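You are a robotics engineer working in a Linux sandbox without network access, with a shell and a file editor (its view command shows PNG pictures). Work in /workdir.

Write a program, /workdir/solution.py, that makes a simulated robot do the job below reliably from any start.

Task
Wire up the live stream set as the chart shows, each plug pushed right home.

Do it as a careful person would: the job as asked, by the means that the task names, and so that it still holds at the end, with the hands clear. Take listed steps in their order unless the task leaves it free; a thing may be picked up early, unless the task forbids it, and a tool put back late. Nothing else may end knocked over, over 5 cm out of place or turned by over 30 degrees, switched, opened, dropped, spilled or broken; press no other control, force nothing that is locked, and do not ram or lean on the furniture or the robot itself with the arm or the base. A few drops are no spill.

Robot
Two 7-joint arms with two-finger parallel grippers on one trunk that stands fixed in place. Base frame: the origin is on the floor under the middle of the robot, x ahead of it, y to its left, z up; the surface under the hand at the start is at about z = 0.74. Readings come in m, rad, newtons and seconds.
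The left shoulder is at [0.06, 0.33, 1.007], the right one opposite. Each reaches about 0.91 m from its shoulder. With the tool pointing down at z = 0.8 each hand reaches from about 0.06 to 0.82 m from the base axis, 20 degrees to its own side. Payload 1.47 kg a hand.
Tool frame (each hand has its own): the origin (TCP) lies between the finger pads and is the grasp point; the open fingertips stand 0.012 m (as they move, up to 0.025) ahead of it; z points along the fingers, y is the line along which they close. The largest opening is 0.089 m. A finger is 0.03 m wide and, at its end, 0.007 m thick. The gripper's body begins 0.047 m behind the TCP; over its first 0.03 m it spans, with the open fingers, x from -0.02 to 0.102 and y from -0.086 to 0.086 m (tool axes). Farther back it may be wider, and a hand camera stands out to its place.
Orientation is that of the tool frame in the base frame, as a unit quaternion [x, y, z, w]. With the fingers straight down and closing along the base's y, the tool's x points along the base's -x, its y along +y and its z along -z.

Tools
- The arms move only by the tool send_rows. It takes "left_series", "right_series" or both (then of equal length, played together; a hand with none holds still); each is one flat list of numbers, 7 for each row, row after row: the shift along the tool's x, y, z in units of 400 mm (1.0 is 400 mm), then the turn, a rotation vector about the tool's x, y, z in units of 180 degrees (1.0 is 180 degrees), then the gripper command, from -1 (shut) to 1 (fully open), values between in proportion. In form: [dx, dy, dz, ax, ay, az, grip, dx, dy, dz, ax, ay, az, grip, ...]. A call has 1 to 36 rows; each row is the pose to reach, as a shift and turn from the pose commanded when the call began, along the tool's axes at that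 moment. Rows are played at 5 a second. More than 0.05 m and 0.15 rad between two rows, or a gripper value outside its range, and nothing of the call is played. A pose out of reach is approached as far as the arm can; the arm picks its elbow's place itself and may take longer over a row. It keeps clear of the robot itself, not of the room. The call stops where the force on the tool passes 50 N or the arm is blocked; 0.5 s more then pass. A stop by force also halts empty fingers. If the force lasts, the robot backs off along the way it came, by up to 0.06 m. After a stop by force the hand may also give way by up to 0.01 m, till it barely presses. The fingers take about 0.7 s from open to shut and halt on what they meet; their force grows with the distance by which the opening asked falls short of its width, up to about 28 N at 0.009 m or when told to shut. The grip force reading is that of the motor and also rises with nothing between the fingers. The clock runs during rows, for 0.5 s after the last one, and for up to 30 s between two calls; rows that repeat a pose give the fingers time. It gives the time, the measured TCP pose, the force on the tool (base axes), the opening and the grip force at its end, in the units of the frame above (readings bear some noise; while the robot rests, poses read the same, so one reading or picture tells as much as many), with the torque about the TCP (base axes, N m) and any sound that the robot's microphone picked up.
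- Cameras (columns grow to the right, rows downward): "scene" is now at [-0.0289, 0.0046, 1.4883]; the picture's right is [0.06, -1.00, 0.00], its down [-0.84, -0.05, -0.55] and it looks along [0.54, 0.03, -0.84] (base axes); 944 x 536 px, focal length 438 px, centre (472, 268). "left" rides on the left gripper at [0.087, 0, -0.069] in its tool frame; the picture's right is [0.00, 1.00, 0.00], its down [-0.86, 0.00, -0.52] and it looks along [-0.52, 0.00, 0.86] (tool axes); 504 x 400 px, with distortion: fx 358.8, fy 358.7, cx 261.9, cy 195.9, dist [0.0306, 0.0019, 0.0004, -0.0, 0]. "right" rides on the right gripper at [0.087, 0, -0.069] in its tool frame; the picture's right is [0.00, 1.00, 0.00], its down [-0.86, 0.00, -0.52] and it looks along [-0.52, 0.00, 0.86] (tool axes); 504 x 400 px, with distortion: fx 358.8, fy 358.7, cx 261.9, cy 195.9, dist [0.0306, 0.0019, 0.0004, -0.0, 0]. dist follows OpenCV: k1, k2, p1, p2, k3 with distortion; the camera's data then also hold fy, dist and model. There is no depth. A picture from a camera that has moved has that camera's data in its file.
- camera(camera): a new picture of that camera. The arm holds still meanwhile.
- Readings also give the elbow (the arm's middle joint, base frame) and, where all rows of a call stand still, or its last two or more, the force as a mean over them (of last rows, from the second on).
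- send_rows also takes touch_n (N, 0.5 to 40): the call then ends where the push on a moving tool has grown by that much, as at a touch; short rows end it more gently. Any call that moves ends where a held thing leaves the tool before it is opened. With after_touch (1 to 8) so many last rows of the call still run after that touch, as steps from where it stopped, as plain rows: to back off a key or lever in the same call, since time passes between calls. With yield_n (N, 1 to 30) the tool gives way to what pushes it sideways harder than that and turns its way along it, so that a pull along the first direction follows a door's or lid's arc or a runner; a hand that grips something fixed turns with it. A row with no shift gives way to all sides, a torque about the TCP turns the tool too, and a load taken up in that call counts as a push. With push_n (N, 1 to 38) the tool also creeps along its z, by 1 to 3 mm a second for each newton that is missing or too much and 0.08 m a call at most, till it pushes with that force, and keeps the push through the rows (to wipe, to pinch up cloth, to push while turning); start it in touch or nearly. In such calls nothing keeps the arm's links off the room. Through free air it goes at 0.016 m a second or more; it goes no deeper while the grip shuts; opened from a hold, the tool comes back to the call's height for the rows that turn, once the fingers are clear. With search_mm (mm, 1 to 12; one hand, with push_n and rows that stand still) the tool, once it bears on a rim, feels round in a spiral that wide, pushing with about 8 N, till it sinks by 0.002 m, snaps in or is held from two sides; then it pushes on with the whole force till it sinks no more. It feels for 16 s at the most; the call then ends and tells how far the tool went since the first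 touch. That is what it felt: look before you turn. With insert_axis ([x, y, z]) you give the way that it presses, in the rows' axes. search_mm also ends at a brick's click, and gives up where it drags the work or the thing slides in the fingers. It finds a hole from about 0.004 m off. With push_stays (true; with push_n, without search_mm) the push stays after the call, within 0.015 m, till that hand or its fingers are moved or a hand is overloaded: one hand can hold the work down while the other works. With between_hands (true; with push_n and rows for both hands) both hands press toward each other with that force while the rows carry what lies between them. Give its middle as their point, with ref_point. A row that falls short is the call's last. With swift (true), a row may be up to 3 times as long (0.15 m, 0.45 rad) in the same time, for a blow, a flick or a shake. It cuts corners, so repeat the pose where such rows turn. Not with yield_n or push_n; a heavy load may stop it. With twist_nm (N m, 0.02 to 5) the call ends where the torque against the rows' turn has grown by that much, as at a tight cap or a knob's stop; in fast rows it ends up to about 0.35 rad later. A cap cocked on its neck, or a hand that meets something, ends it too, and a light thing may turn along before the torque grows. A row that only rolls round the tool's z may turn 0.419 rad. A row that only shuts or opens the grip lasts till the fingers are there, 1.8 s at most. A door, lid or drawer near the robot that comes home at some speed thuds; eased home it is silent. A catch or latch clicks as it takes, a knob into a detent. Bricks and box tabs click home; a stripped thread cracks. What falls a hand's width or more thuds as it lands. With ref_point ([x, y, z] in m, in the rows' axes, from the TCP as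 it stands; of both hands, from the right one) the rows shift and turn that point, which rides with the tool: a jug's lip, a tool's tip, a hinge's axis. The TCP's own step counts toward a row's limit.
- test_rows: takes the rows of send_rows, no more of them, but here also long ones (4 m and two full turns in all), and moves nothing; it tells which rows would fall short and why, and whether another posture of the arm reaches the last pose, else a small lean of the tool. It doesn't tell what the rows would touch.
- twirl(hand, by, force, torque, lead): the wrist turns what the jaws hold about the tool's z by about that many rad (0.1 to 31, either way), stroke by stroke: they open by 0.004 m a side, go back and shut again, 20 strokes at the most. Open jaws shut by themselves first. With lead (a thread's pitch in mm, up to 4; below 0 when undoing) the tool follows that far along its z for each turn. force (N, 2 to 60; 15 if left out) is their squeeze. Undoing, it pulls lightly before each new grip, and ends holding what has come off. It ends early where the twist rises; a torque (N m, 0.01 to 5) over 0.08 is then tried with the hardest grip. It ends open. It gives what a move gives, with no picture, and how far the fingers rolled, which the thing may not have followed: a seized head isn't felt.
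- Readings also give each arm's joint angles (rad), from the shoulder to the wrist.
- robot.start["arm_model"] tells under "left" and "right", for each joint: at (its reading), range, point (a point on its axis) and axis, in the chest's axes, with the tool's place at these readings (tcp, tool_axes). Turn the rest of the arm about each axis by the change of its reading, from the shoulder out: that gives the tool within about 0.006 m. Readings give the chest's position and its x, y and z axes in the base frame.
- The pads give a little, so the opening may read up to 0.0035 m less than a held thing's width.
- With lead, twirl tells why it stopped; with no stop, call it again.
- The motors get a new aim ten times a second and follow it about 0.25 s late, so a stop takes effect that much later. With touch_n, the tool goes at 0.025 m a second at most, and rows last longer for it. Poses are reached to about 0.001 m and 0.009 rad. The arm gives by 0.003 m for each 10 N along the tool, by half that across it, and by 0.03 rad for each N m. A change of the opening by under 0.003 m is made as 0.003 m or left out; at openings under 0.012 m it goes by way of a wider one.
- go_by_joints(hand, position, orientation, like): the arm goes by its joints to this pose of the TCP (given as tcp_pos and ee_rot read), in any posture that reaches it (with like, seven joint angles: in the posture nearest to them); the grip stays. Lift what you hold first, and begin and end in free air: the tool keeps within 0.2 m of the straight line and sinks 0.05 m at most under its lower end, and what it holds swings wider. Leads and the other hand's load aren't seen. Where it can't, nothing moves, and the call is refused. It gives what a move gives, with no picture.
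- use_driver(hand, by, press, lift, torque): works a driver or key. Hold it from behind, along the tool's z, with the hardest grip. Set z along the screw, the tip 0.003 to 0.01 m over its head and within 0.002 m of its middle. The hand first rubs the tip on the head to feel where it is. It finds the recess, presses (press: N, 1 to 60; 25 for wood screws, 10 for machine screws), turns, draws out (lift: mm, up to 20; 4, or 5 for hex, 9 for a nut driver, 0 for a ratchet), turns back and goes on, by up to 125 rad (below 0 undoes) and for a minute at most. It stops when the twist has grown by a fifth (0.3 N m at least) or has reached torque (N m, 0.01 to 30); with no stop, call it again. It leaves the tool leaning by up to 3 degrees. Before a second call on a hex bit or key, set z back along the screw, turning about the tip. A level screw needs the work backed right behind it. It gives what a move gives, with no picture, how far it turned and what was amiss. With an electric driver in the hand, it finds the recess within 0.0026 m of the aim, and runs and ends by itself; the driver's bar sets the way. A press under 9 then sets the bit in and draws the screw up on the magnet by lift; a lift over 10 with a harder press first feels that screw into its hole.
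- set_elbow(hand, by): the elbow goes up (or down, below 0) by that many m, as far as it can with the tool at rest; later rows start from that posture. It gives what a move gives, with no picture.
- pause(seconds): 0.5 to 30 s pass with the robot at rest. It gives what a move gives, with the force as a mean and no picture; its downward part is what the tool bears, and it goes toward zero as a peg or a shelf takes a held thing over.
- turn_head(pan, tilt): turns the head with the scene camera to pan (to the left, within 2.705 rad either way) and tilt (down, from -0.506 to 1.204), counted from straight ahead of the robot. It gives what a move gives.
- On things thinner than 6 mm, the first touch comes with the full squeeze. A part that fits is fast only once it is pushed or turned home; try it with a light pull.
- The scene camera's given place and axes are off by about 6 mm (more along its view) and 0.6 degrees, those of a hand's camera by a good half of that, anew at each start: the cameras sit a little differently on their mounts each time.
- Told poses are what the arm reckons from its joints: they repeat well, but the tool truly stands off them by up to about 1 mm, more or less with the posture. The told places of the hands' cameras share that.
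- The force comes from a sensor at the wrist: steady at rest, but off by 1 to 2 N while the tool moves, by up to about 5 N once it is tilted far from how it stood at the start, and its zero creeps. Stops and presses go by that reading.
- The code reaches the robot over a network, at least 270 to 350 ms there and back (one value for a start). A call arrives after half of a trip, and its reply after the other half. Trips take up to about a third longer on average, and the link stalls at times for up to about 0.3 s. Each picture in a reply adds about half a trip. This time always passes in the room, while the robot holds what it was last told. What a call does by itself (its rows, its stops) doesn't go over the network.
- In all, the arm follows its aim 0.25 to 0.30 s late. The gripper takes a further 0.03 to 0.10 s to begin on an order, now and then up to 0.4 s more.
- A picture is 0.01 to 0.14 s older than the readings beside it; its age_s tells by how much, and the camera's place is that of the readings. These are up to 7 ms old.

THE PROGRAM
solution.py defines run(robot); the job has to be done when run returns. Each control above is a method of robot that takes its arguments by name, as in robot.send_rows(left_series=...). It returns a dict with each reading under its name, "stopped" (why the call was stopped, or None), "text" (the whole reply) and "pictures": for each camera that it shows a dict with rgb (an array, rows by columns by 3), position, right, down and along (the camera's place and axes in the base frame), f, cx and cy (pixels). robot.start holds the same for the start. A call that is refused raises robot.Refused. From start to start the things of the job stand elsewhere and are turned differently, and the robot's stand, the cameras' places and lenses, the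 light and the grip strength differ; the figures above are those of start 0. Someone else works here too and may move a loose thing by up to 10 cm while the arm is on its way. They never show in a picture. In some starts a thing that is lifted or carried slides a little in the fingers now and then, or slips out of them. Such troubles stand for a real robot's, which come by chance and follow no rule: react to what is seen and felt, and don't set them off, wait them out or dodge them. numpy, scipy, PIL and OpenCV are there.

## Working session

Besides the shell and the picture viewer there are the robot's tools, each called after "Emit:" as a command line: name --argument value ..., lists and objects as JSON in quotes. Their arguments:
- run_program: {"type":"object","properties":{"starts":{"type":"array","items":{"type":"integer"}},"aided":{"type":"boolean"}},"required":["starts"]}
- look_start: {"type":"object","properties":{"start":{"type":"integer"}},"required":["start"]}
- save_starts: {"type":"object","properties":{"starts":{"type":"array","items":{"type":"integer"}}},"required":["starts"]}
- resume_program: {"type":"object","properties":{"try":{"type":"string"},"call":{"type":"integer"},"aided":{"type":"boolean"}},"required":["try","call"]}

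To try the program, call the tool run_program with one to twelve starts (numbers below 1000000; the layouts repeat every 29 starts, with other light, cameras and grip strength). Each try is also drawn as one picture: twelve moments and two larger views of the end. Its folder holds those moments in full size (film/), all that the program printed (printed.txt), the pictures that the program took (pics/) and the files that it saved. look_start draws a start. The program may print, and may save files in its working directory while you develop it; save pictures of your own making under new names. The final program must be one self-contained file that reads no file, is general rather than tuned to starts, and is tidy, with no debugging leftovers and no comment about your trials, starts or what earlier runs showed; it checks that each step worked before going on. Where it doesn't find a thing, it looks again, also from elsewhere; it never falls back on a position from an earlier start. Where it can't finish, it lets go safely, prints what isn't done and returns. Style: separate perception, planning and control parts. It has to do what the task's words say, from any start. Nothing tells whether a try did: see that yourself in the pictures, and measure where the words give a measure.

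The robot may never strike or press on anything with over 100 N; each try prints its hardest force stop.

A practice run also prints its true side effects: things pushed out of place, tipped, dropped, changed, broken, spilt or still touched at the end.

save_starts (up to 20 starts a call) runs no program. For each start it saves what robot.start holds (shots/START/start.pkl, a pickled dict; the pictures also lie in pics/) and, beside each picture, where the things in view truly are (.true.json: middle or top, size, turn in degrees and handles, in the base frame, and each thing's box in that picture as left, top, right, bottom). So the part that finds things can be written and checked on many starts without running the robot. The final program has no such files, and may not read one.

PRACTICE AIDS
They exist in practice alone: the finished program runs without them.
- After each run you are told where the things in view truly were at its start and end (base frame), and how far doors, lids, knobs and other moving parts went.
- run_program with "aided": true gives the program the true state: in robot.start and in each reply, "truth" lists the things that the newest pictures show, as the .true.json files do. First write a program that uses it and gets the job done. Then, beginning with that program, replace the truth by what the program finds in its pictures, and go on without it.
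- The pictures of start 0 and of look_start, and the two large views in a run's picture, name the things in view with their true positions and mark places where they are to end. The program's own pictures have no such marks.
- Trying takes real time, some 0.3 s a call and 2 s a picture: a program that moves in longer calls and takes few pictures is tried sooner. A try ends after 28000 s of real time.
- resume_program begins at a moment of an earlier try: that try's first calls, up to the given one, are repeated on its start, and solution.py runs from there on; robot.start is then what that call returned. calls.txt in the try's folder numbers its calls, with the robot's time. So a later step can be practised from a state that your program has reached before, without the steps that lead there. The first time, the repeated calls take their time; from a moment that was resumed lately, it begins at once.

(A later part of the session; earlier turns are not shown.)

View /workdir/v/m0.png

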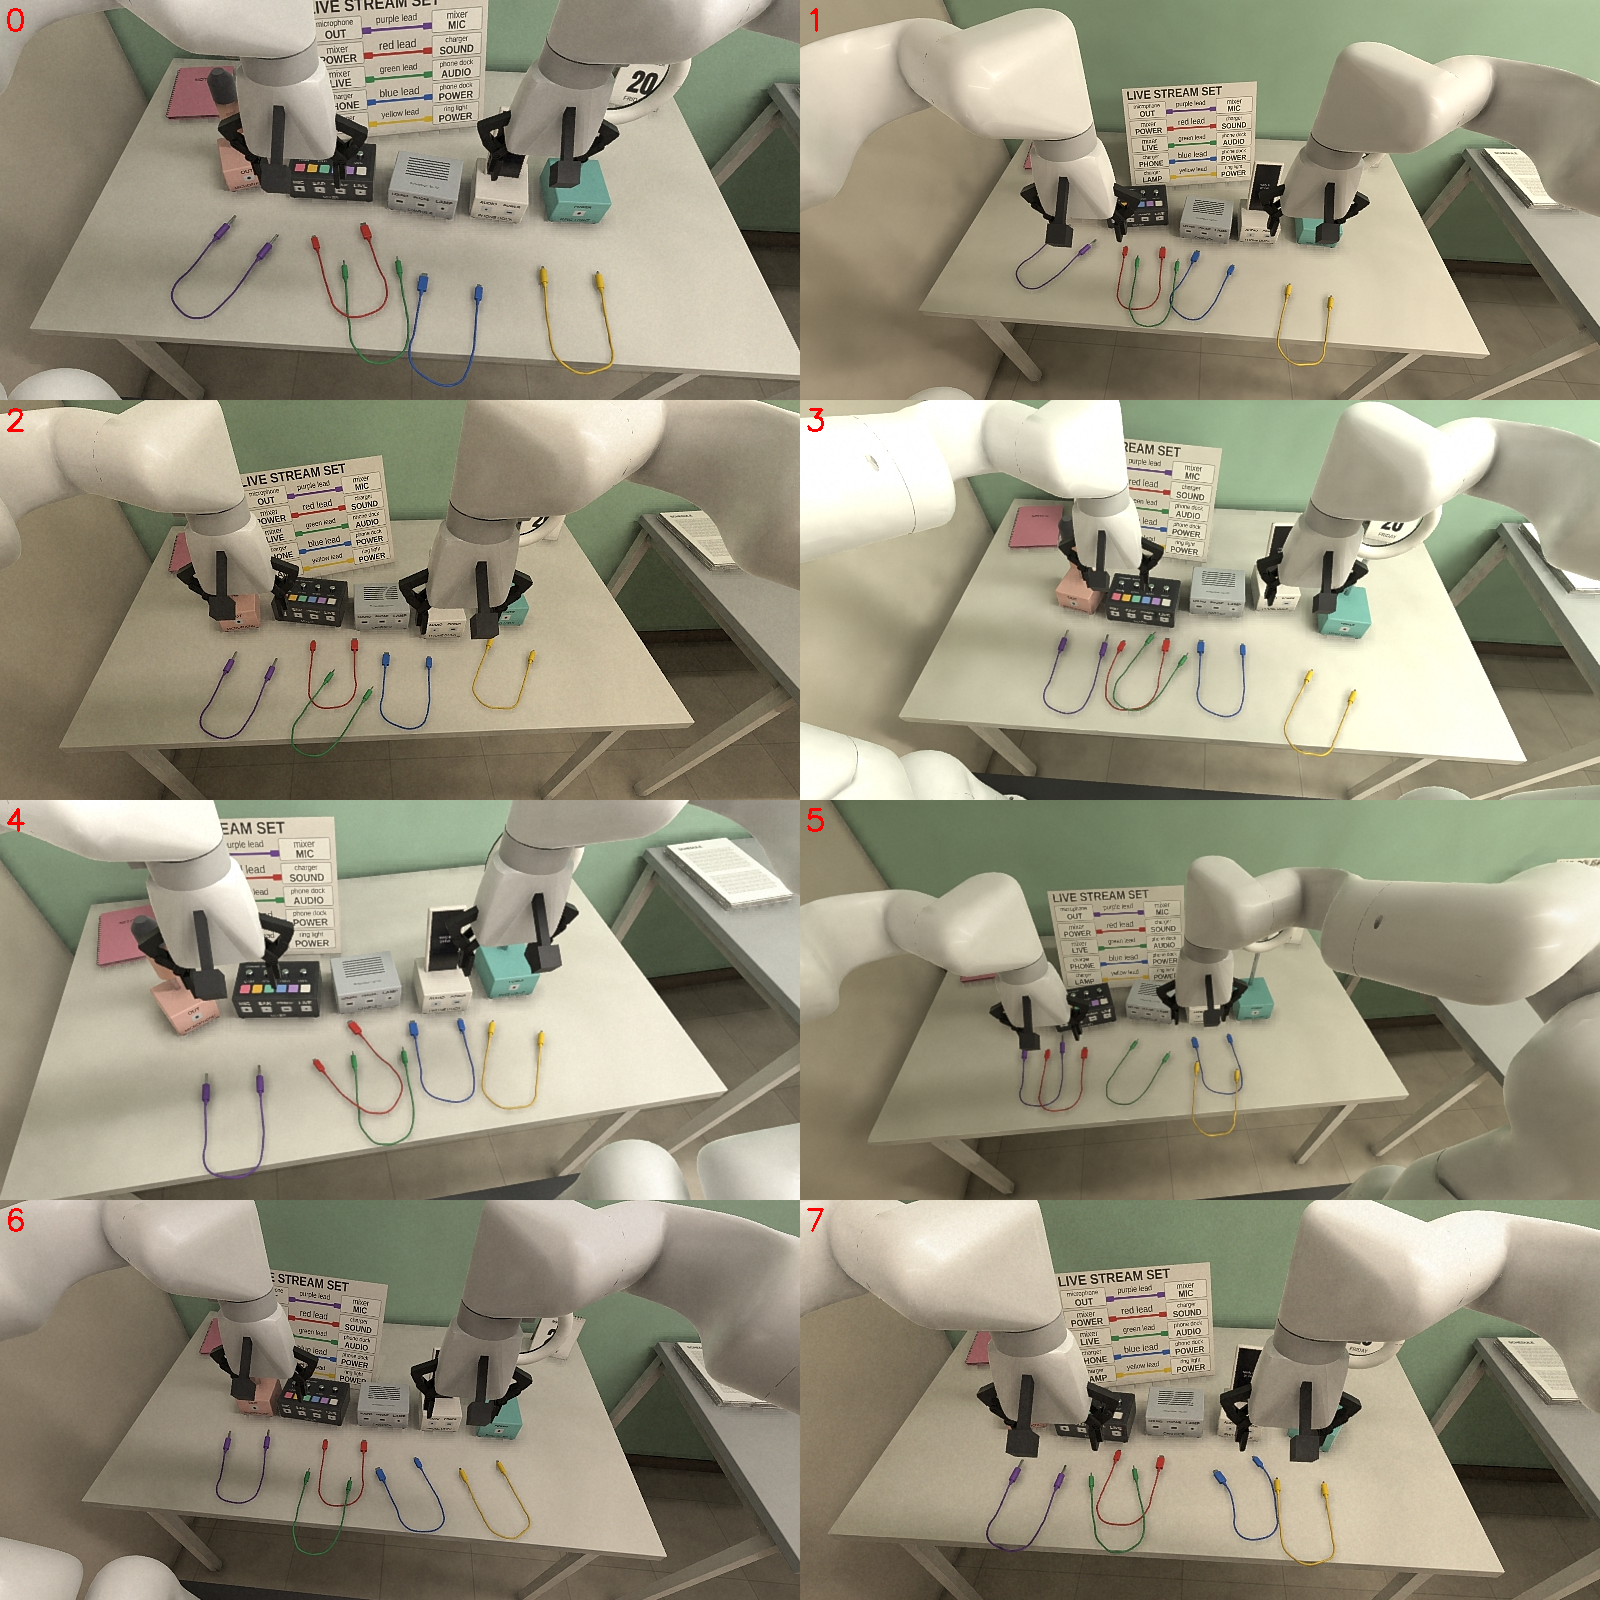

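View /workdir/v/m1.png

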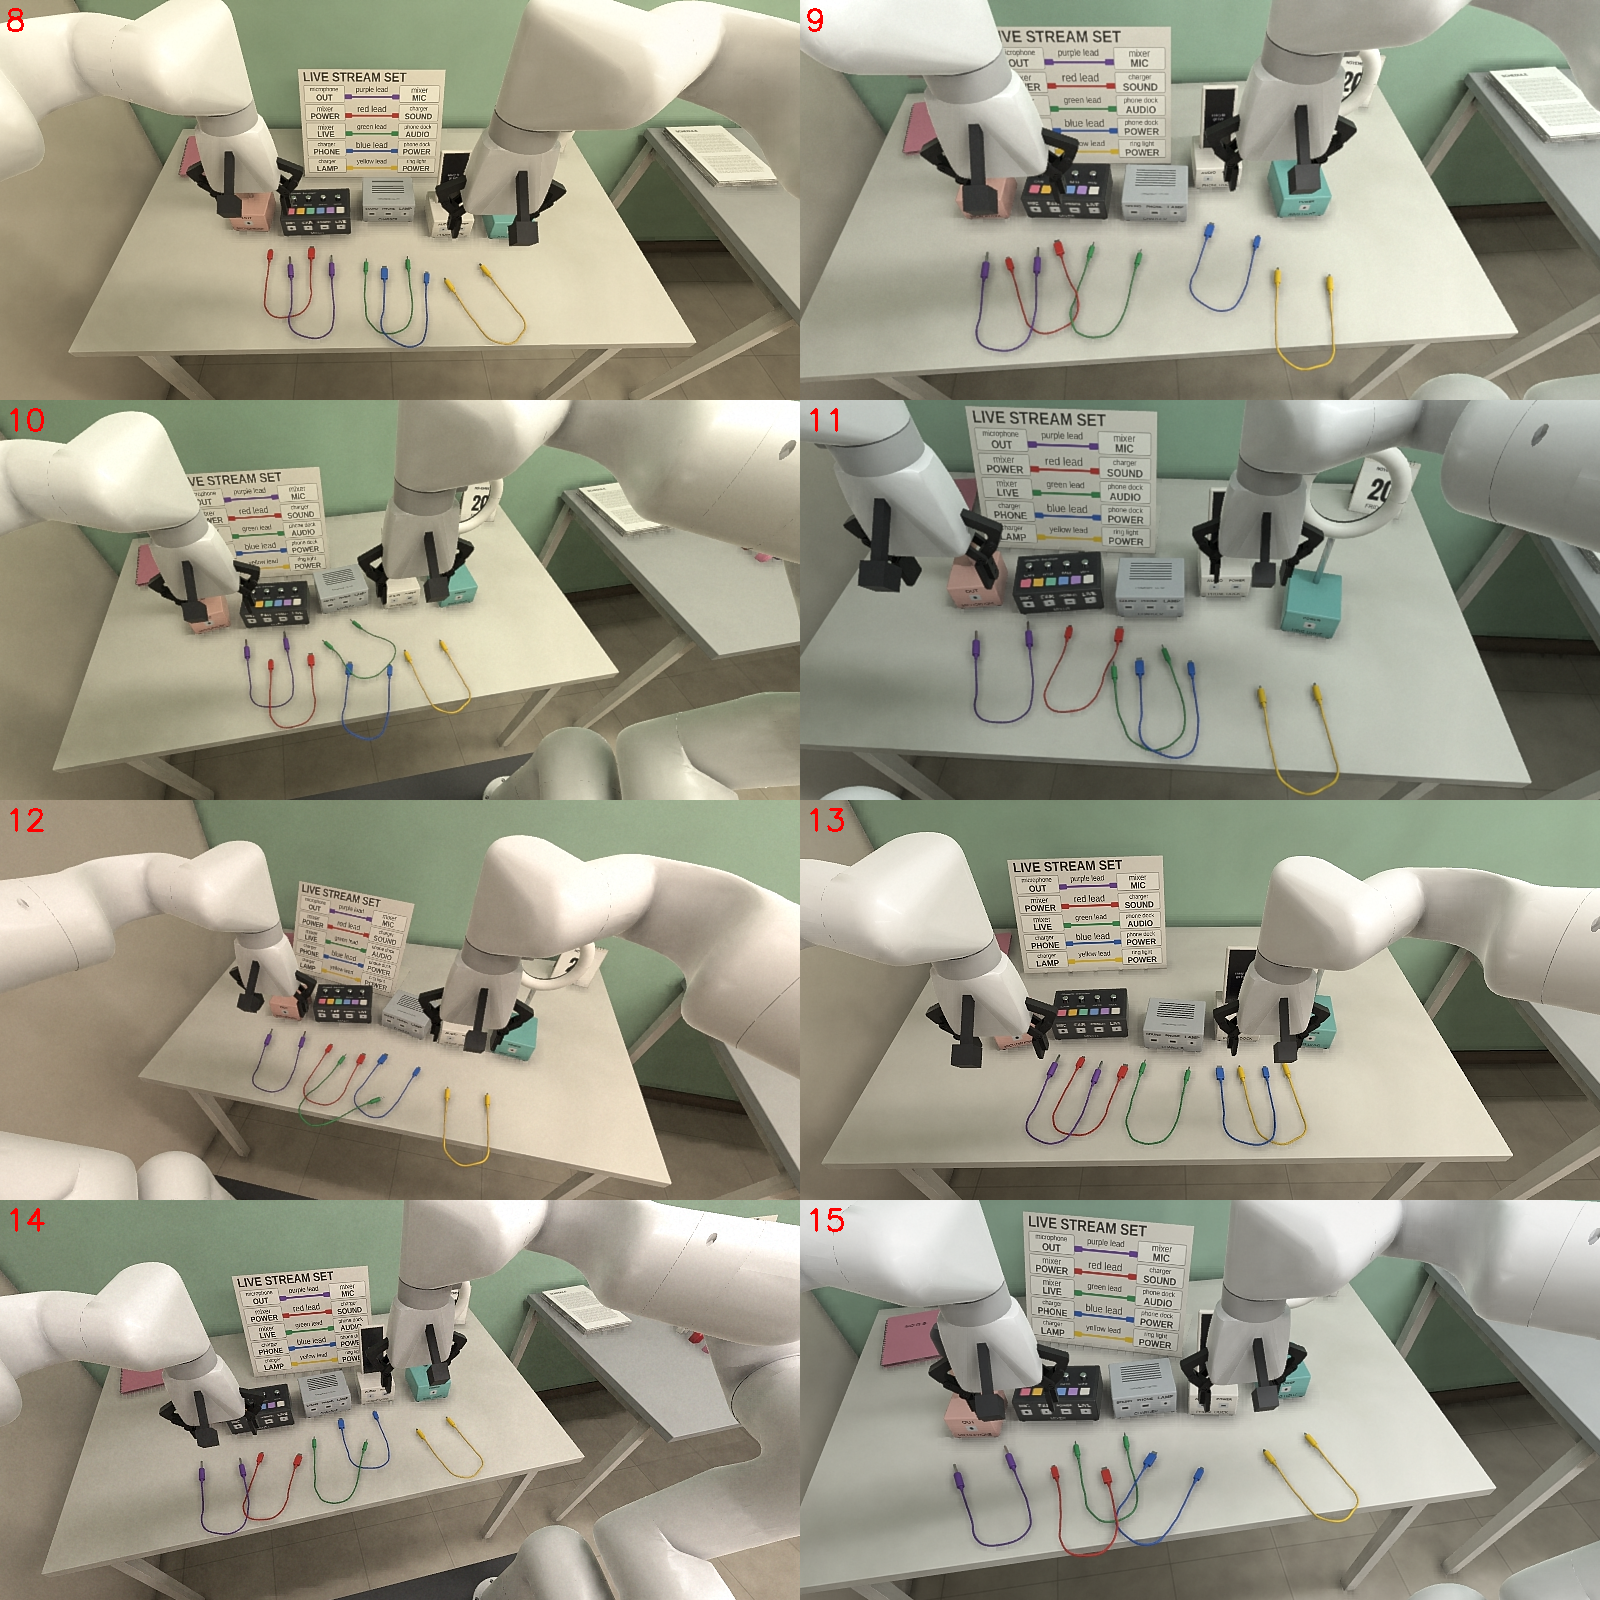

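View /workdir/v/m2.png

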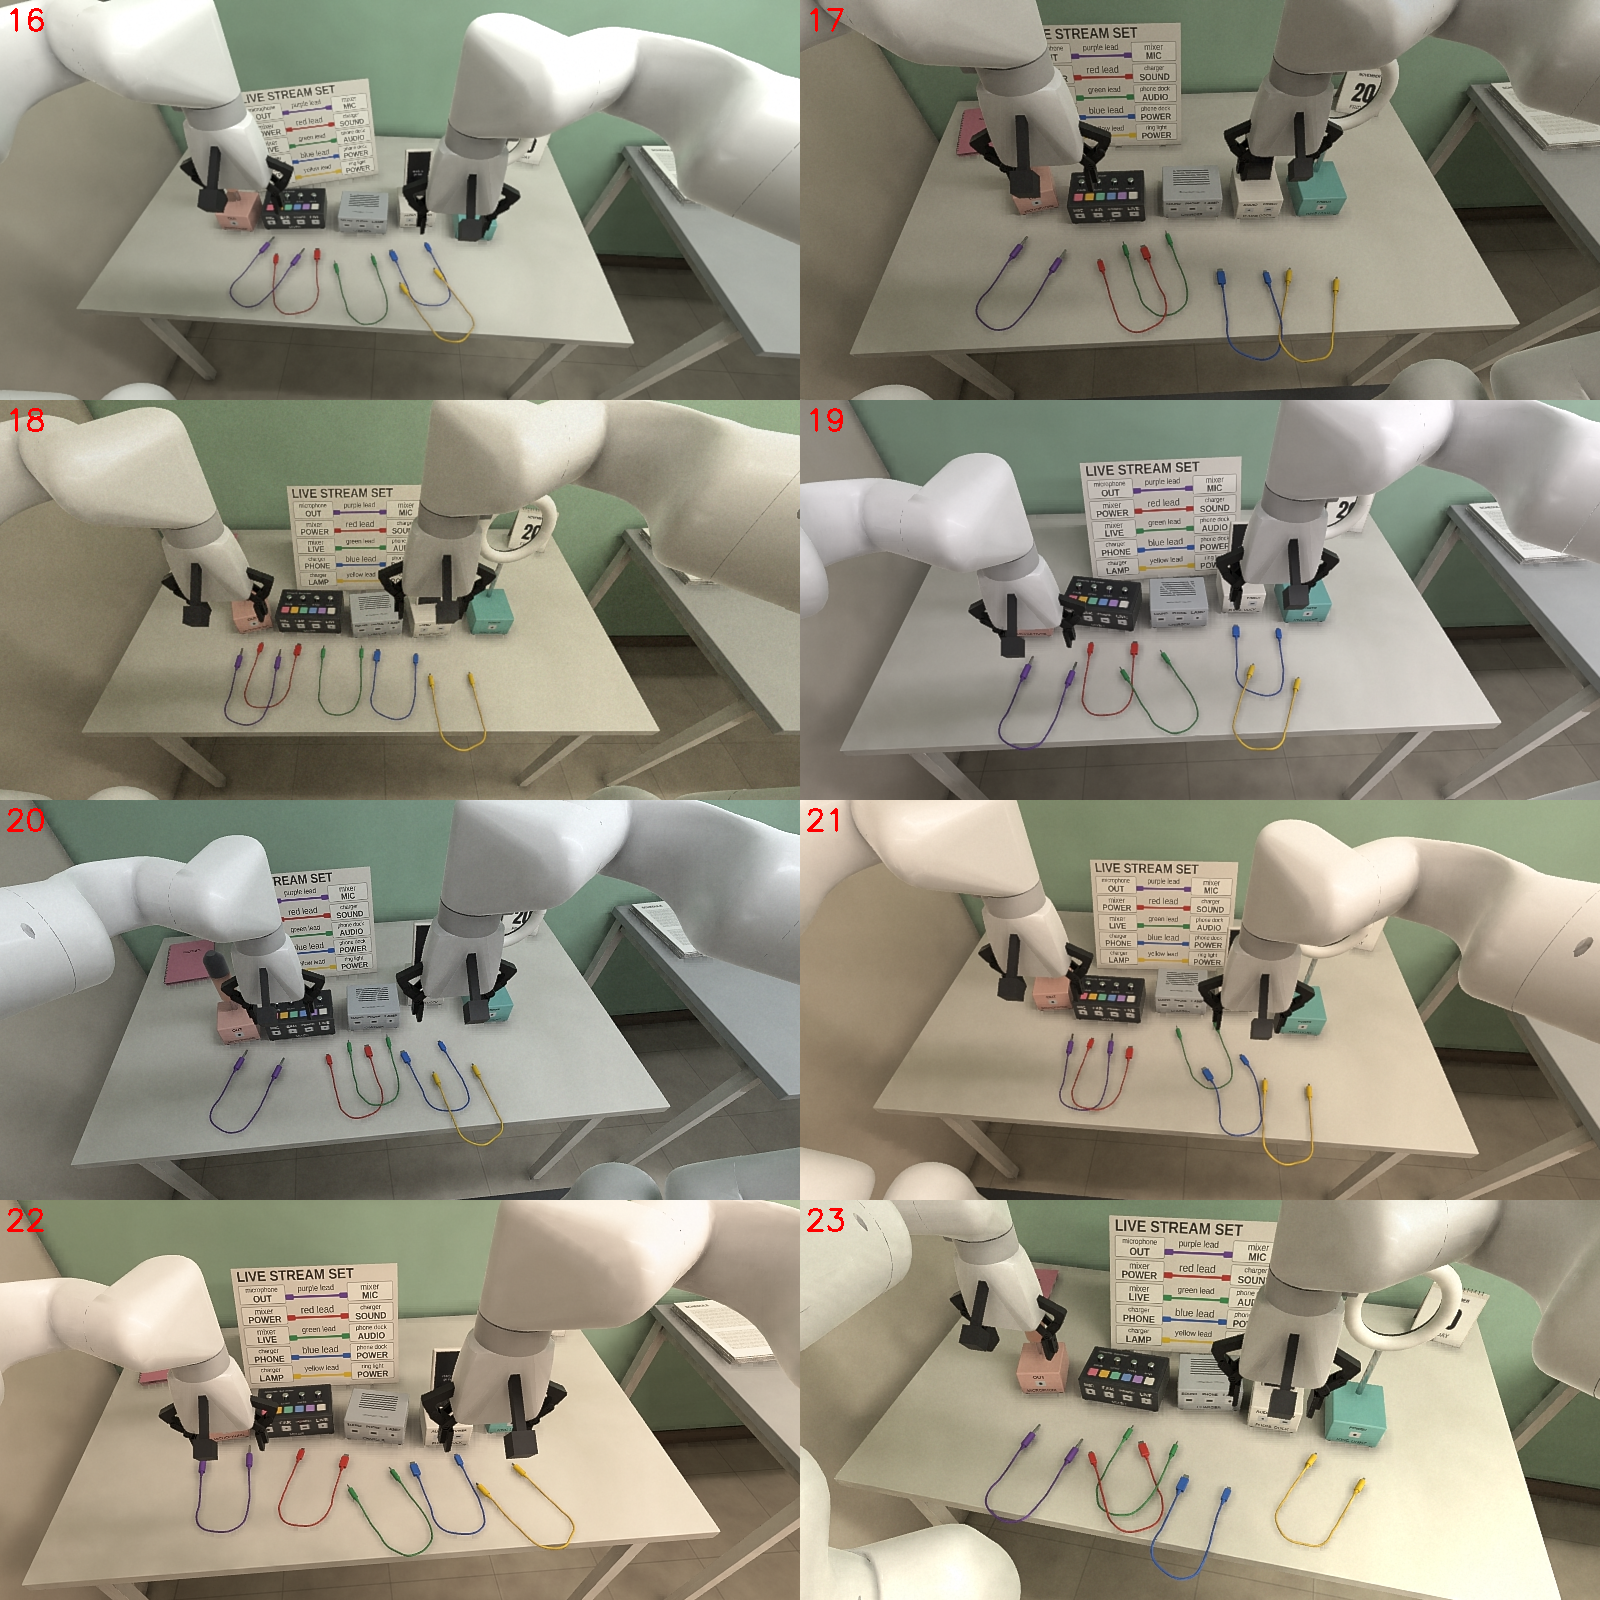

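View /workdir/v/m3.png

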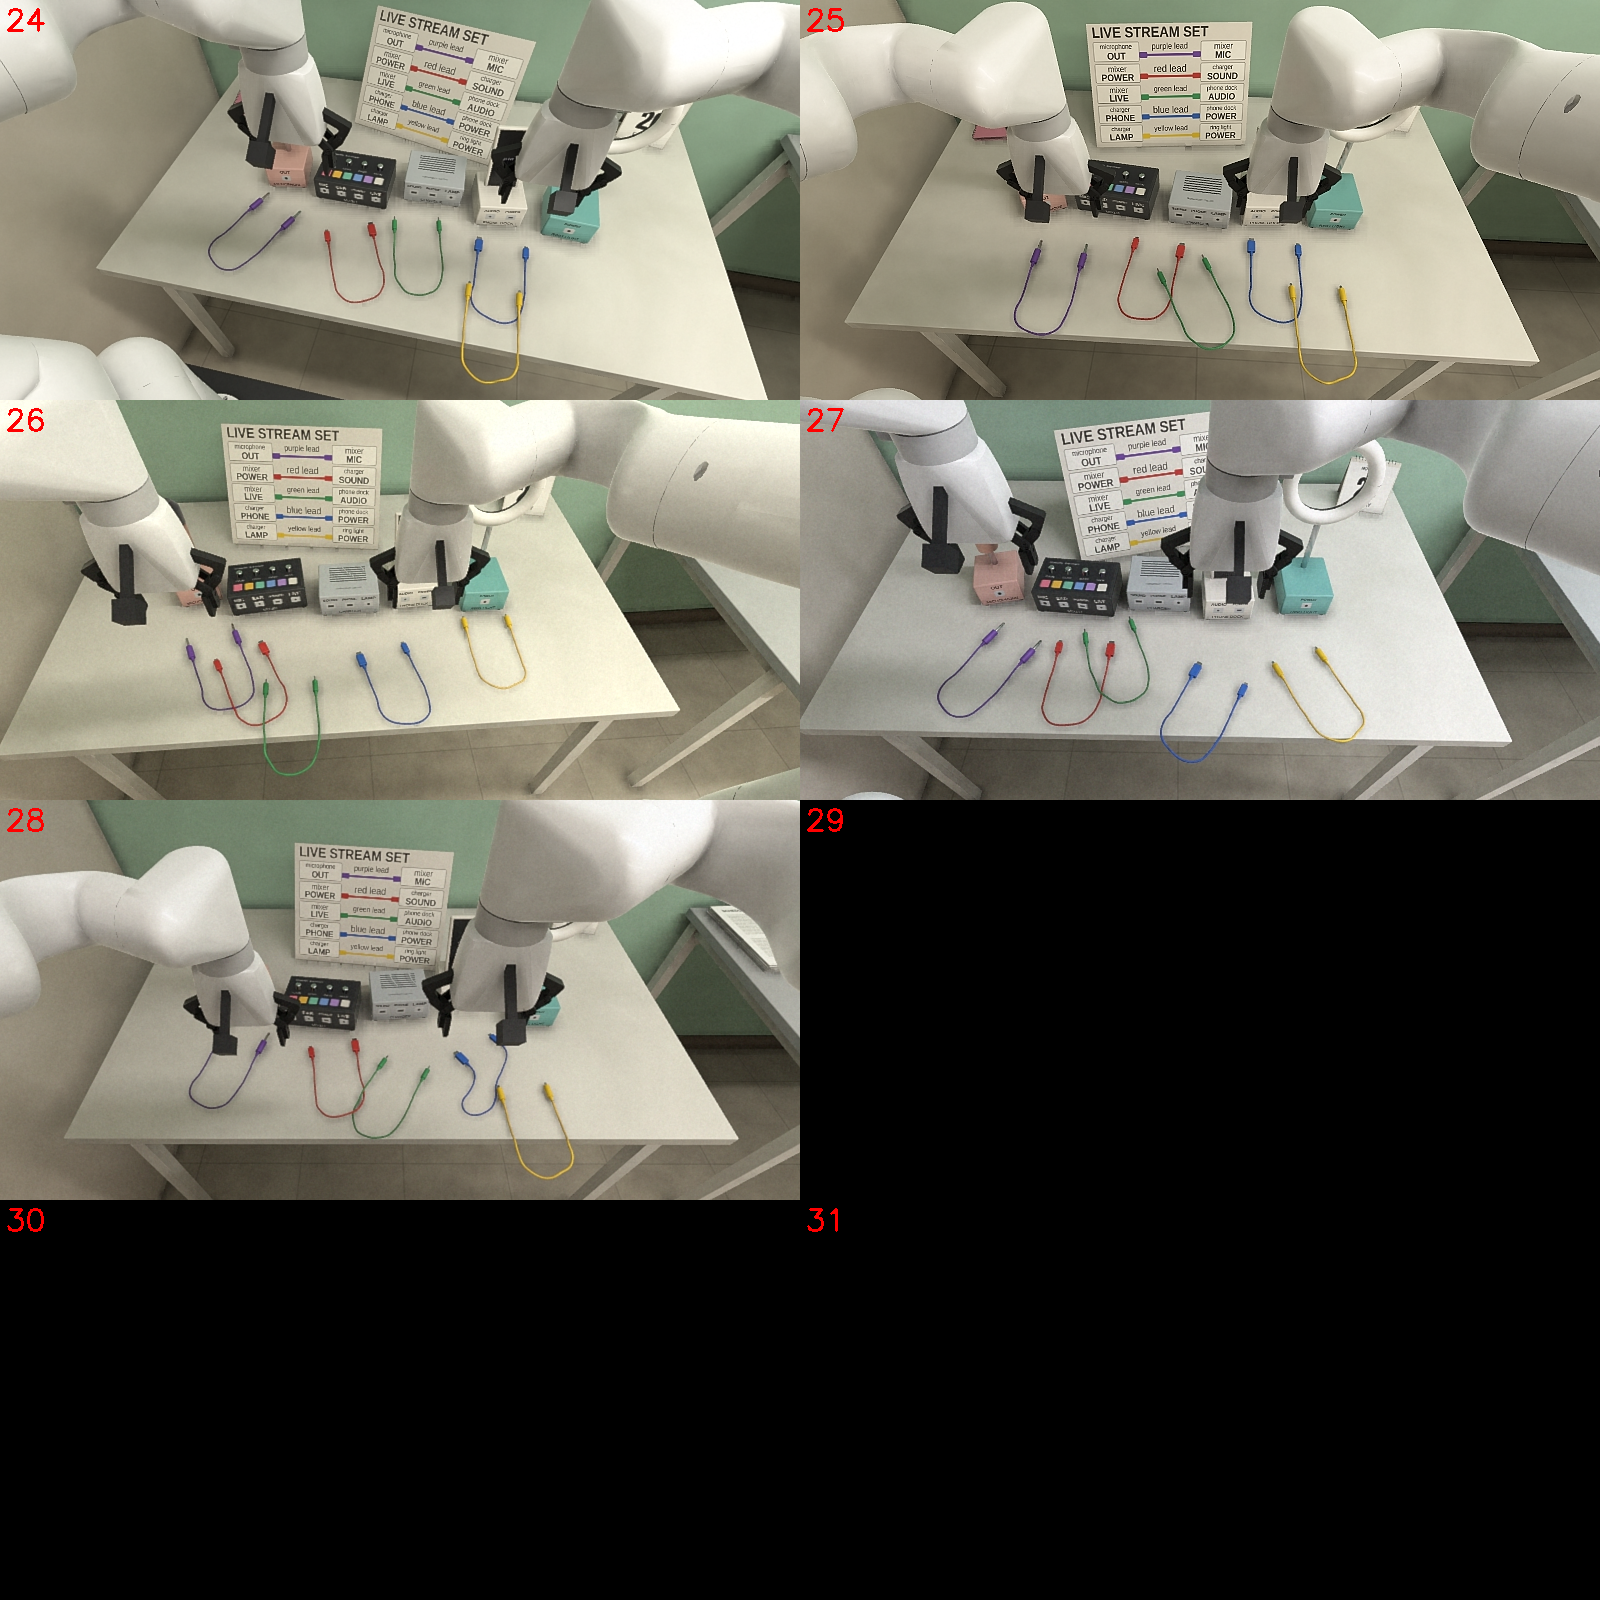

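```bash
cd /workdir; python3 -c "
import json,pickle,numpy as np,collections
names=collections.Counter()
for s in range(29):
    T={}
    for c in ['scene','left','right']:
        for t in json.load(open(f'shots/{s}/pics/000_{c}.true.json'))['things']:
            T[(t['name'],tuple(t['centre']))]=t
    for k in T: names[k[0]]+=1
    d=pickle.load(open(f'shots/{s}/start.pkl','rb'))
    line=f'{s:2d} '
    for k,t in T.items():
        if 'plug' in k[0]: line+=f\"{k[0][0]}{t['centre'][0]:.2f},{t['centre'][1]:.2f},{t['yaw']+90:.0f} \"
        elif 'lead' not in k[0]: line+=f\"|{k[0]} {t['centre']} {t['yaw']+90:.0f}| \"
    print(line, 'f',d['pictures']['scene']['f'],d['pictures']['left']['f'],d['pictures']['left']['rgb'].shape[:2], min(t['foot_top_z'][0] for t in T.values() if 'foot_top_z' in t))
print(names)
"
```

```text
 0 p0.52,0.34,-24 p0.48,0.25,-24 r0.50,0.15,20 r0.53,0.05,20 g0.43,0.08,10 g0.45,-0.02,9 b0.41,-0.07,-9 b0.40,-0.18,-9 y0.45,-0.31,-3 y0.44,-0.42,-3 |phone dock [0.645, -0.233, 0.844] -7|  f 437.5 358.8 (400, 504) 0.74
 1 p0.67,0.41,-31 p0.61,0.31,-31 r0.61,0.20,2 r0.61,0.09,2 g0.57,0.16,3 g0.57,0.05,-3 b0.61,0.00,-17 b0.57,-0.10,-23 y0.51,-0.25,-16 y0.48,-0.35,-16 |ring light [0.745, -0.354, 0.929] -4|  f 342.6 358.8 (400, 504) 0.739
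 2 p0.59,0.32,-14 p0.56,0.21,-14 r0.64,0.12,-1 r0.63,0.01,-1 g0.54,0.07,-29 g0.48,-0.02,-31 b0.58,-0.07,-8 b0.57,-0.18,-8 y0.63,-0.34,-29 y0.57,-0.44,-29  f 376.6 358.8 (400, 504) 0.739
 3 p0.51,0.32,-4 p0.50,0.21,-4 r0.51,0.17,-15 r0.52,0.05,-5 g0.54,0.10,-26 g0.48,0.01,-27 b0.52,-0.04,-1 b0.52,-0.14,-1 y0.45,-0.30,-28 y0.40,-0.40,-28 |mixer [0.647, 0.124, 0.779] -5|  f 358.7 358.8 (400, 504) 0.74
 4 p0.45,0.25,1 p0.46,0.14,1 r0.47,0.02,26 r0.56,-0.07,25 g0.47,-0.06,-2 g0.47,-0.17,-4 b0.53,-0.20,-5 b0.53,-0.31,-5 y0.51,-0.37,-26 y0.46,-0.47,-26 |phone dock [0.633, -0.286, 0.844] -3|  f 423.8 358.8 (400, 504) 0.74
 5 p0.63,0.36,5 p0.64,0.25,4 r0.61,0.29,-2 r0.60,0.18,-3 g0.62,0.04,-32 g0.56,-0.05,-32 b0.61,-0.14,3 b0.61,-0.25,3 y0.52,-0.14,-12 y0.48,-0.24,-13 |phone dock [0.75, -0.19, 0.844] 0|  f 328.8 358.8 (400, 504) 0.739
 6 p0.54,0.45,9 p0.56,0.34,9 r0.56,0.18,4 r0.57,0.07,4 g0.45,0.21,-1 g0.44,0.10,-2 b0.48,0.02,26 b0.53,-0.08,26 y0.50,-0.20,20 y0.53,-0.30,20 |mixer [0.705, 0.234, 0.779] -5|  f 343.2 358.8 (400, 504) 0.739
 7 p0.56,0.40,-6 p0.55,0.29,-6 r0.63,0.17,-7 r0.61,0.06,-5 g0.55,0.22,12 g0.57,0.12,15 b0.57,-0.08,30 b0.63,-0.17,30 y0.56,-0.21,-2 y0.55,-0.32,-2  f 402.1 358.8 (400, 504) 0.739
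 8 p0.54,0.19,9 p0.55,0.09,3 r0.59,0.25,2 r0.59,0.14,2 g0.55,-0.00,-3 g0.55,-0.11,0 b0.52,-0.05,-2 b0.51,-0.15,-9 y0.48,-0.21,24 y0.53,-0.31,24 |mixer [0.719, 0.131, 0.779] 2|  f 364.8 358.8 (400, 504) 0.739
 9 p0.49,0.35,3 p0.50,0.25,4 r0.50,0.31,21 r0.53,0.20,17 g0.52,0.14,-12 g0.49,0.03,-15 b0.56,-0.13,-21 b0.52,-0.23,-21 y0.43,-0.26,-13 y0.40,-0.36,-13 |ring light [0.655, -0.345, 0.929] 0|  f 420.4 358.8 (400, 504) 0.739
10 p0.58,0.22,5 p0.59,0.12,5 r0.52,0.16,-2 r0.51,0.05,-2 g0.56,0.00,34 g0.62,-0.09,34 b0.47,-0.05,-14 b0.44,-0.15,-14 y0.47,-0.21,8 y0.49,-0.32,9 |mixer [0.715, 0.131, 0.779] -6|  f 332.8 358.8 (400, 504) 0.74
11 p0.51,0.44,16 p0.54,0.34,16 r0.55,0.26,0 r0.55,0.15,0 g0.46,0.14,10 g0.51,0.04,22 b0.47,0.10,8 b0.47,-0.01,8 y0.42,-0.15,7 y0.43,-0.25,7 |ring light [0.641, -0.259, 0.929] -10|  f 441.6 358.8 (400, 504) 0.739
12 p0.59,0.49,7 p0.61,0.38,7 r0.59,0.29,-10 r0.57,0.18,-10 g0.56,0.24,-16 g0.44,0.11,-52 b0.59,0.12,-20 b0.56,0.02,-19 y0.51,-0.08,2 y0.51,-0.18,2 |microphone [0.745, 0.465, 0.863] 0|  f 325.8 358.8 (400, 504) 0.739
13 p0.62,0.27,-12 p0.60,0.17,-12 r0.63,0.21,-16 r0.60,0.11,-16 g0.61,0.06,-13 g0.59,-0.04,-13 b0.59,-0.12,0 b0.59,-0.23,0 y0.59,-0.17,5 y0.60,-0.28,5 |ring light [0.741, -0.355, 0.929] -8|  f 409.6 358.8 (400, 504) 0.739
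14 p0.58,0.31,3 p0.56,0.20,8 r0.59,0.15,-19 r0.55,0.05,-23 g0.60,-0.01,-7 g0.56,-0.15,-26 b0.66,-0.10,-4 b0.67,-0.21,2 y0.56,-0.32,13 y0.59,-0.42,13 |mixer [0.755, 0.133, 0.779] -1|  f 328.8 358.8 (400, 504) 0.739
15 p0.57,0.34,19 p0.61,0.24,19 r0.55,0.14,11 r0.53,0.04,8 g0.61,0.10,6 g0.62,-0.01,2 b0.56,-0.06,-34 b0.50,-0.15,-34 y0.52,-0.31,17 y0.55,-0.41,17 |phone dock [0.725, -0.227, 0.844] -11|  f 444.6 358.8 (400, 504) 0.74
16 p0.62,0.36,-22 p0.58,0.26,-20 r0.57,0.32,9 r0.59,0.21,8 g0.55,0.15,19 g0.58,0.04,19 b0.60,-0.01,22 b0.64,-0.11,21 y0.49,-0.04,31 y0.55,-0.14,32  f 339.4 358.8 (400, 504) 0.739
17 p0.52,0.34,-24 p0.48,0.25,-24 r0.46,0.14,17 r0.49,0.04,17 g0.51,0.09,15 g0.53,-0.02,15 b0.42,-0.13,1 b0.41,-0.23,5 y0.41,-0.28,-18 y0.38,-0.38,-19 |phone dock [0.65, -0.24, 0.844] 0|  f 384.0 358.8 (400, 504) 0.739
18 p0.54,0.36,0 p0.54,0.26,0 r0.58,0.32,-4 r0.57,0.21,-4 g0.56,0.14,-1 g0.56,0.03,-1 b0.55,-0.02,-6 b0.54,-0.12,-6 y0.47,-0.16,3 y0.47,-0.27,3 |microphone [0.701, 0.355, 0.863] 18|  f 330.2 358.8 (400, 504) 0.739
19 p0.57,0.30,-12 p0.54,0.19,-12 r0.62,0.15,-3 r0.62,0.05,-3 g0.54,0.07,27 g0.59,-0.03,26 b0.66,-0.21,-7 b0.65,-0.32,-7 y0.53,-0.23,-25 y0.49,-0.33,-24 |microphone [0.727, 0.302, 0.863] -2|  f 401.5 358.8 (400, 504) 0.74
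20 p0.57,0.30,-21 p0.54,0.20,-21 r0.55,0.07,9 r0.57,-0.04,8 g0.59,0.01,4 g0.60,-0.10,4 b0.54,-0.14,14 b0.56,-0.24,14 y0.46,-0.20,8 y0.47,-0.31,8 |mixer [0.701, 0.139, 0.779] 2|  f 358.4 358.8 (400, 504) 0.739
21 p0.55,0.32,4 p0.56,0.21,5 r0.56,0.27,-6 r0.53,0.16,2 g0.62,0.04,18 g0.65,-0.07,18 b0.48,-0.05,29 b0.54,-0.14,29 y0.46,-0.19,-5 y0.45,-0.29,-5 |ring light [0.705, -0.295, 0.929] 0|  f 360.0 358.8 (400, 504) 0.739
22 p0.65,0.35,5 p0.66,0.24,5 r0.66,0.12,-17 r0.63,0.02,-17 g0.54,0.00,24 g0.58,-0.10,24 b0.59,-0.14,10 b0.61,-0.25,10 y0.52,-0.29,27 y0.56,-0.38,27 |microphone [0.781, 0.304, 0.863] 8|  f 424.0 358.8 (400, 504) 0.74
23 p0.51,0.44,-11 p0.49,0.34,-11 r0.48,0.29,32 r0.53,0.19,30 g0.56,0.23,-12 g0.54,0.13,-8 b0.46,0.09,-10 b0.45,0.00,-12 y0.57,-0.16,-25 y0.53,-0.26,-25 |microphone [0.699, 0.477, 0.863] 14|  f 445.8 358.8 (400, 504) 0.739
24 p0.59,0.46,-23 p0.55,0.36,-23 r0.52,0.25,23 r0.56,0.15,23 g0.59,0.10,11 g0.61,-0.00,11 b0.57,-0.10,-1 b0.57,-0.21,-1 y0.45,-0.09,0 y0.45,-0.20,0 |ring light [0.703, -0.3, 0.929] -4|  f 393.2 358.8 (400, 504) 0.739
25 p0.52,0.34,-3 p0.52,0.23,-3 r0.56,0.12,-8 r0.55,0.01,-8 g0.47,0.05,25 g0.52,-0.05,24 b0.57,-0.15,-3 b0.56,-0.26,-3 y0.45,-0.23,1 y0.45,-0.34,0 |phone dock [0.7, -0.182, 0.844] 3|  f 408.3 358.8 (400, 504) 0.739
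26 p0.61,0.36,21 p0.65,0.26,21 r0.56,0.29,24 r0.60,0.19,24 g0.49,0.18,2 g0.49,0.07,4 b0.55,-0.03,14 b0.58,-0.14,14 y0.65,-0.29,0 y0.65,-0.40,0 |ring light [0.755, -0.345, 0.929] 0|  f 410.7 358.8 (400, 504) 0.739
27 p0.56,0.42,-28 p0.52,0.32,-28 r0.53,0.26,-2 r0.53,0.15,-3 g0.56,0.21,13 g0.60,0.10,20 b0.47,-0.04,-26 b0.43,-0.14,-26 y0.48,-0.22,22 y0.52,-0.32,22 |phone dock [0.682, -0.114, 0.844] 2|  f 418.2 358.8 (400, 504) 0.739
28 p0.66,0.38,-14 p0.63,0.27,-14 r0.60,0.15,13 r0.62,0.05,9 g0.57,-0.02,-29 g0.54,-0.12,-27 b0.58,-0.21,34 b0.64,-0.30,34 y0.48,-0.28,4 y0.49,-0.39,4 |mixer [0.744, 0.134, 0.779] -7|  f 404.7 358.8 (400, 504) 0.739
Counter({'purple plug': 58, 'red plug': 58, 'green plug': 58, 'blue plug': 58, 'yellow plug': 58, 'purple lead': 29, 'red lead': 29, 'green lead': 29, 'blue lead': 29, 'yellow lead': 29, 'phone dock': 7, 'ring light': 7, 'mixer': 7, 'microphone': 5})
```

```bash
cd /workdir; mkdir -p dev; cat > dev/base.py <<'EOF'
import numpy as np, cv2, pickle, os, time
from scipy.spatial.transform import Rotation as Rot

DOWN = np.diag([-1.0, 1.0, -1.0])
def rz(a): return Rot.from_euler('z', a).as_matrix()
def ry(a): return Rot.from_euler('y', a).as_matrix()
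def rx(a): return Rot.from_euler('x', a).as_matrix()
def tool(yaw=0, tilt=0, flip=False):
    R = rz(np.radians(yaw)) @ ry(-np.radians(tilt)) @ DOWN
    return R @ rz(np.pi) if flip else R

class Ctl:
    def __init__(s, robot):
        s.r = robot; s.last = robot.start; s.grip = {'left': 1.0, 'right': 1.0}; s.n = 0
    def pose(s, h):
        return np.array(s.last[h + '_tcp_pos']), Rot.from_quat(s.last[h + '_ee_rot']).as_matrix()
    def rows(s, h, p, R, grip=None, step=0.04, n=None, hold=0):
        p0, R0 = s.pose(h)
        d = R0.T @ (np.array(p) - p0); w = Rot.from_matrix(R0.T @ R).as_rotvec()
        if n is None: n = int(max(1, np.ceil(np.linalg.norm(d) / step), np.ceil(np.linalg.norm(w) / 0.13)))
        if grip is not None: s.grip[h] = grip
        out = []
        for i in list(range(1, n + 1)) + [n] * hold:
            out += list(d * i / n / 0.4) + list(w * i / n / np.pi) + [s.grip[h]]
        return [float(x) for x in out]
    def move(s, h, p, R, grip=None, step=0.04, hold=0, **kw):
        s.last = s.r.send_rows(**{h + '_series': s.rows(h, p, R, grip, step, hold=hold)}, **kw)
        pp, RR = s.pose(h)
        print('move', h, 't', s.last['time'], np.round(pp, 4), 'err', np.round((pp - p) * 1000, 1), round(np.degrees(Rot.from_matrix(RR.T @ R).magnitude()), 2), 'F', s.last[h + '_contact_force'], 'w', s.last[h + '_width'], s.last['stopped'], list(s.last['pictures']))
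        return s.last
    def snap(s, cam, tag=''):
        r = s.r.camera(camera=cam); s.n += 1
        pickle.dump(r, open(f'snap_{s.n:03d}_{cam}{tag}.pkl', 'wb'))
        return r
EOF
cat > dev/e1.py <<'EOF'
def run(robot):
    print(os.getcwd(), os.listdir('.'))
    c = Ctl(robot)
    r = c.move('left', [0.35, 0.35, 1.0], tool())
    print(r['text']); print(r.keys())
    c.move('right', [0.35, -0.35, 1.0], tool())
    r = c.snap('scene'); print(r['text']); print(r.keys())
    for y in (0.34, 0.15, 0.0):
        c.move('left', [0.53, y, 0.85], tool(0, 30)); c.snap('left')
    c.move('left', [0.53, 0.06, 0.80], tool(0, 0)); c.snap('left')
    c.move('left', [0.52, 0.15, 0.78], tool(0, 0)); c.snap('left')
    c.move('left', [0.52, 0.27, 0.79], tool(0, 0)); c.snap('left')
    c.move('left', [0.4, 0.35, 0.95], tool(0, 0))
    for y in (-0.37,-0.23, -0.08):
        c.move('right', [0.52, y, 0.85], tool(0, 30)); c.snap('right')
    c.move('right', [0.44, -0.05, 0.78], tool(0, 0)); c.snap('right')
    c.move('right', [0.46, -0.31, 0.78], tool(0, 0)); c.snap('right')
EOF
cat dev/base.py dev/e1.py > solution.py
```

```text
(no output)
```

Emit:
run_program --starts '[0]' --aided true

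```text
start 0: the program ran to its end; ended at 34 s after 26 calls; force stops 0; side effects: none; picture: runs/003_start0/film.png
truly, at the start (base frame, m): purple lead middle [0.385, 0.347, 0.743]; purple plug middle [0.523, 0.345, 0.747], turned -114.0 degrees; purple plug middle [0.479, 0.246, 0.747], turned -114.0 degrees; red lead middle [0.406, 0.059, 0.743]; red plug middle [0.497, 0.149, 0.745], turned -70.0 degrees; red plug middle [0.533, 0.047, 0.745], turned -70.0 degrees; green lead middle [0.324, 0.01, 0.743]; green plug middle [0.433, 0.083, 0.746], turned -80.0 degrees; green plug middle [0.451, -0.024, 0.746], turned -81.0 degrees; blue lead middle [0.291, -0.108, 0.741]; blue plug middle [0.414, -0.072, 0.745], turned -99.0 degrees; blue plug middle [0.398, -0.178, 0.745], turned -99.0 degrees; yellow lead middle [0.326, -0.357, 0.743]; yellow plug middle [0.446, -0.309, 0.746], turned -93.0 degrees; yellow plug middle [0.44, -0.417, 0.746], turned -93.0 degrees; phone dock middle [0.645, -0.233, 0.844], turned -97.0 degrees
truly, at the end (base frame, m): purple lead middle [0.385, 0.347, 0.743]; purple plug middle [0.523, 0.345, 0.747], turned -114.0 degrees; purple plug middle [0.479, 0.246, 0.747], turned -114.0 degrees; red lead middle [0.406, 0.059, 0.743]; red plug middle [0.497, 0.149, 0.745], turned -70.0 degrees; red plug middle [0.533, 0.047, 0.745], turned -70.0 degrees; green lead middle [0.324, 0.01, 0.743]; green plug middle [0.433, 0.083, 0.746], turned -80.0 degrees; green plug middle [0.451, -0.024, 0.746], turned -81.0 degrees; blue lead middle [0.291, -0.108, 0.741]; blue plug middle [0.414, -0.072, 0.745], turned -99.0 degrees; blue plug middle [0.398, -0.178, 0.745], turned -99.0 degrees; yellow lead middle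 [0.326, -0.357, 0.743]; yellow plug middle [0.446, -0.309, 0.746], turned -93.0 degrees; yellow plug middle [0.44, -0.417, 0.746], turned -93.0 degrees; phone dock middle [0.645, -0.233, 0.844], turned -97.0 degrees
force: 0.0
left_joint angles: [0.764, -0.838, -0.623, 2.489, -0.452, 1.405, -2.747]
left_elbow: [-0.0561, 0.4831, 1.235]
right_tcp_pos: [0.4232, -0.1879, 1.0483]
right_ee_rot: [0.001, 1.0, 0.0, 0.0]
right_contact_force: [-0.3, 0.2, 0.2]
right_ft_torque: [-0.03, -0.06, -0.01]
right_width: 0.0889
right_gripper_force: 0.2
right_joint angles: [1.438, -0.51, -0.852, 2.1, -0.38, 1.408, -2.419]
right_elbow: [0.084, -0.4471, 1.2799]
left joints allow a turn about the tool's z of: [1.222, -6.283]
chest position: [0.0, 0.0, 1.0069]
chest axes: [[1.0, 0.0, 0.0], [0.0, 1.0, -0.0001], [0.0, 0.0001, 1.0]]
head pan, tilt: [0.063, 0.993]
dict_keys(['stopped', 'text', 'time', 'left_tcp_pos', 'left_ee_rot', 'left_contact_force', 'left_ft_torque', 'left_width', 'left_gripper_force', 'left_joint angles', 'left_elbow', 'right_tcp_pos', 'right_ee_rot', 'right_contact_force', 'right_ft_torque', 'right_width', 'right_gripper_force', 'right_joint angles', 'right_elbow', "left joints allow a turn about the tool's z of", 'chest position', 'chest axes', 'head pan, tilt', 'truth', 'pictures'])
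move right t 4.1 [ 0.3487 -0.3497  0.9999] err [-1.3  0.3 -0.1] 0.16 F [-0.6, -0.1, 0.2] w 0.0889 None []
taken
dict_keys(['stopped', 'text', 'taken', 'truth', 'pictures'])
move left t 7.2 [0.5298 0.3399 0.85  ] err [-0.2 -0.1  0. ] 0.12 F [0.6, 0.2, 0.2] w 0.0889 None []
move left t 9.6 [0.5305 0.1498 0.8499] err [ 0.5 -0.2 -0.1] 0.02 F [0.1, 0.4, -0.2] w 0.0889 None []
move left t 12.5 [5.309e-01 7.000e-04 8.499e-01] err [ 0.9  0.7 -0.1] 0.02 F [0.6, -0.1, 0.1] w 0.0889 None []
move left t 14.8 [0.5291 0.0597 0.8005] err [-0.9 -0.3  0.5] 0.28 F [-0.3, -0.3, 0.0] w 0.0889 None []
move left t 16.6 [0.5211 0.1505 0.781 ] err [1.1 0.5 1. ] 0.26 F [-0.1, 0.4, 0.4] w 0.0889 None []
move left t 19.3 [0.5196 0.2691 0.789 ] err [-0.4 -0.9 -1. ] 0.47 F [-0.1, 0.0, 0.0] w 0.0889 None []
move left t 21.8 [0.3997 0.351  0.9495] err [-0.3  1.  -0.5] 0.43 F [-0.1, 0.0, 0.4] w 0.0889 None []
move right t 23.9 [ 0.5204 -0.3696  0.8503] err [0.4 0.4 0.3] 0.36 F [0.2, 0.8, 0.6] w 0.0889 None []
move right t 25.9 [ 0.5196 -0.2297  0.8507] err [-0.4  0.3  0.7] 0.44 F [-0.1, 0.1, -0.1] w 0.0889 None []
move right t 28.0 [ 0.5196 -0.0816  0.8498] err [-0.4 -1.6 -0.2] 0.2 F [0.1, -0.1, 1.0] w 0.0889 None []
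move right t 30.3 [ 0.439  -0.0492  0.7809] err [-1.   0.8  0.9] 0.58 F [0.3, 0.1, 0.3] w 0.0889 None []
move right t 33.1 [ 0.459  -0.3107  0.7793] err [-1.  -0.7 -0.7] 0.53 F [-0.3, -0.7, -0.2] w 0.0889 None []
```

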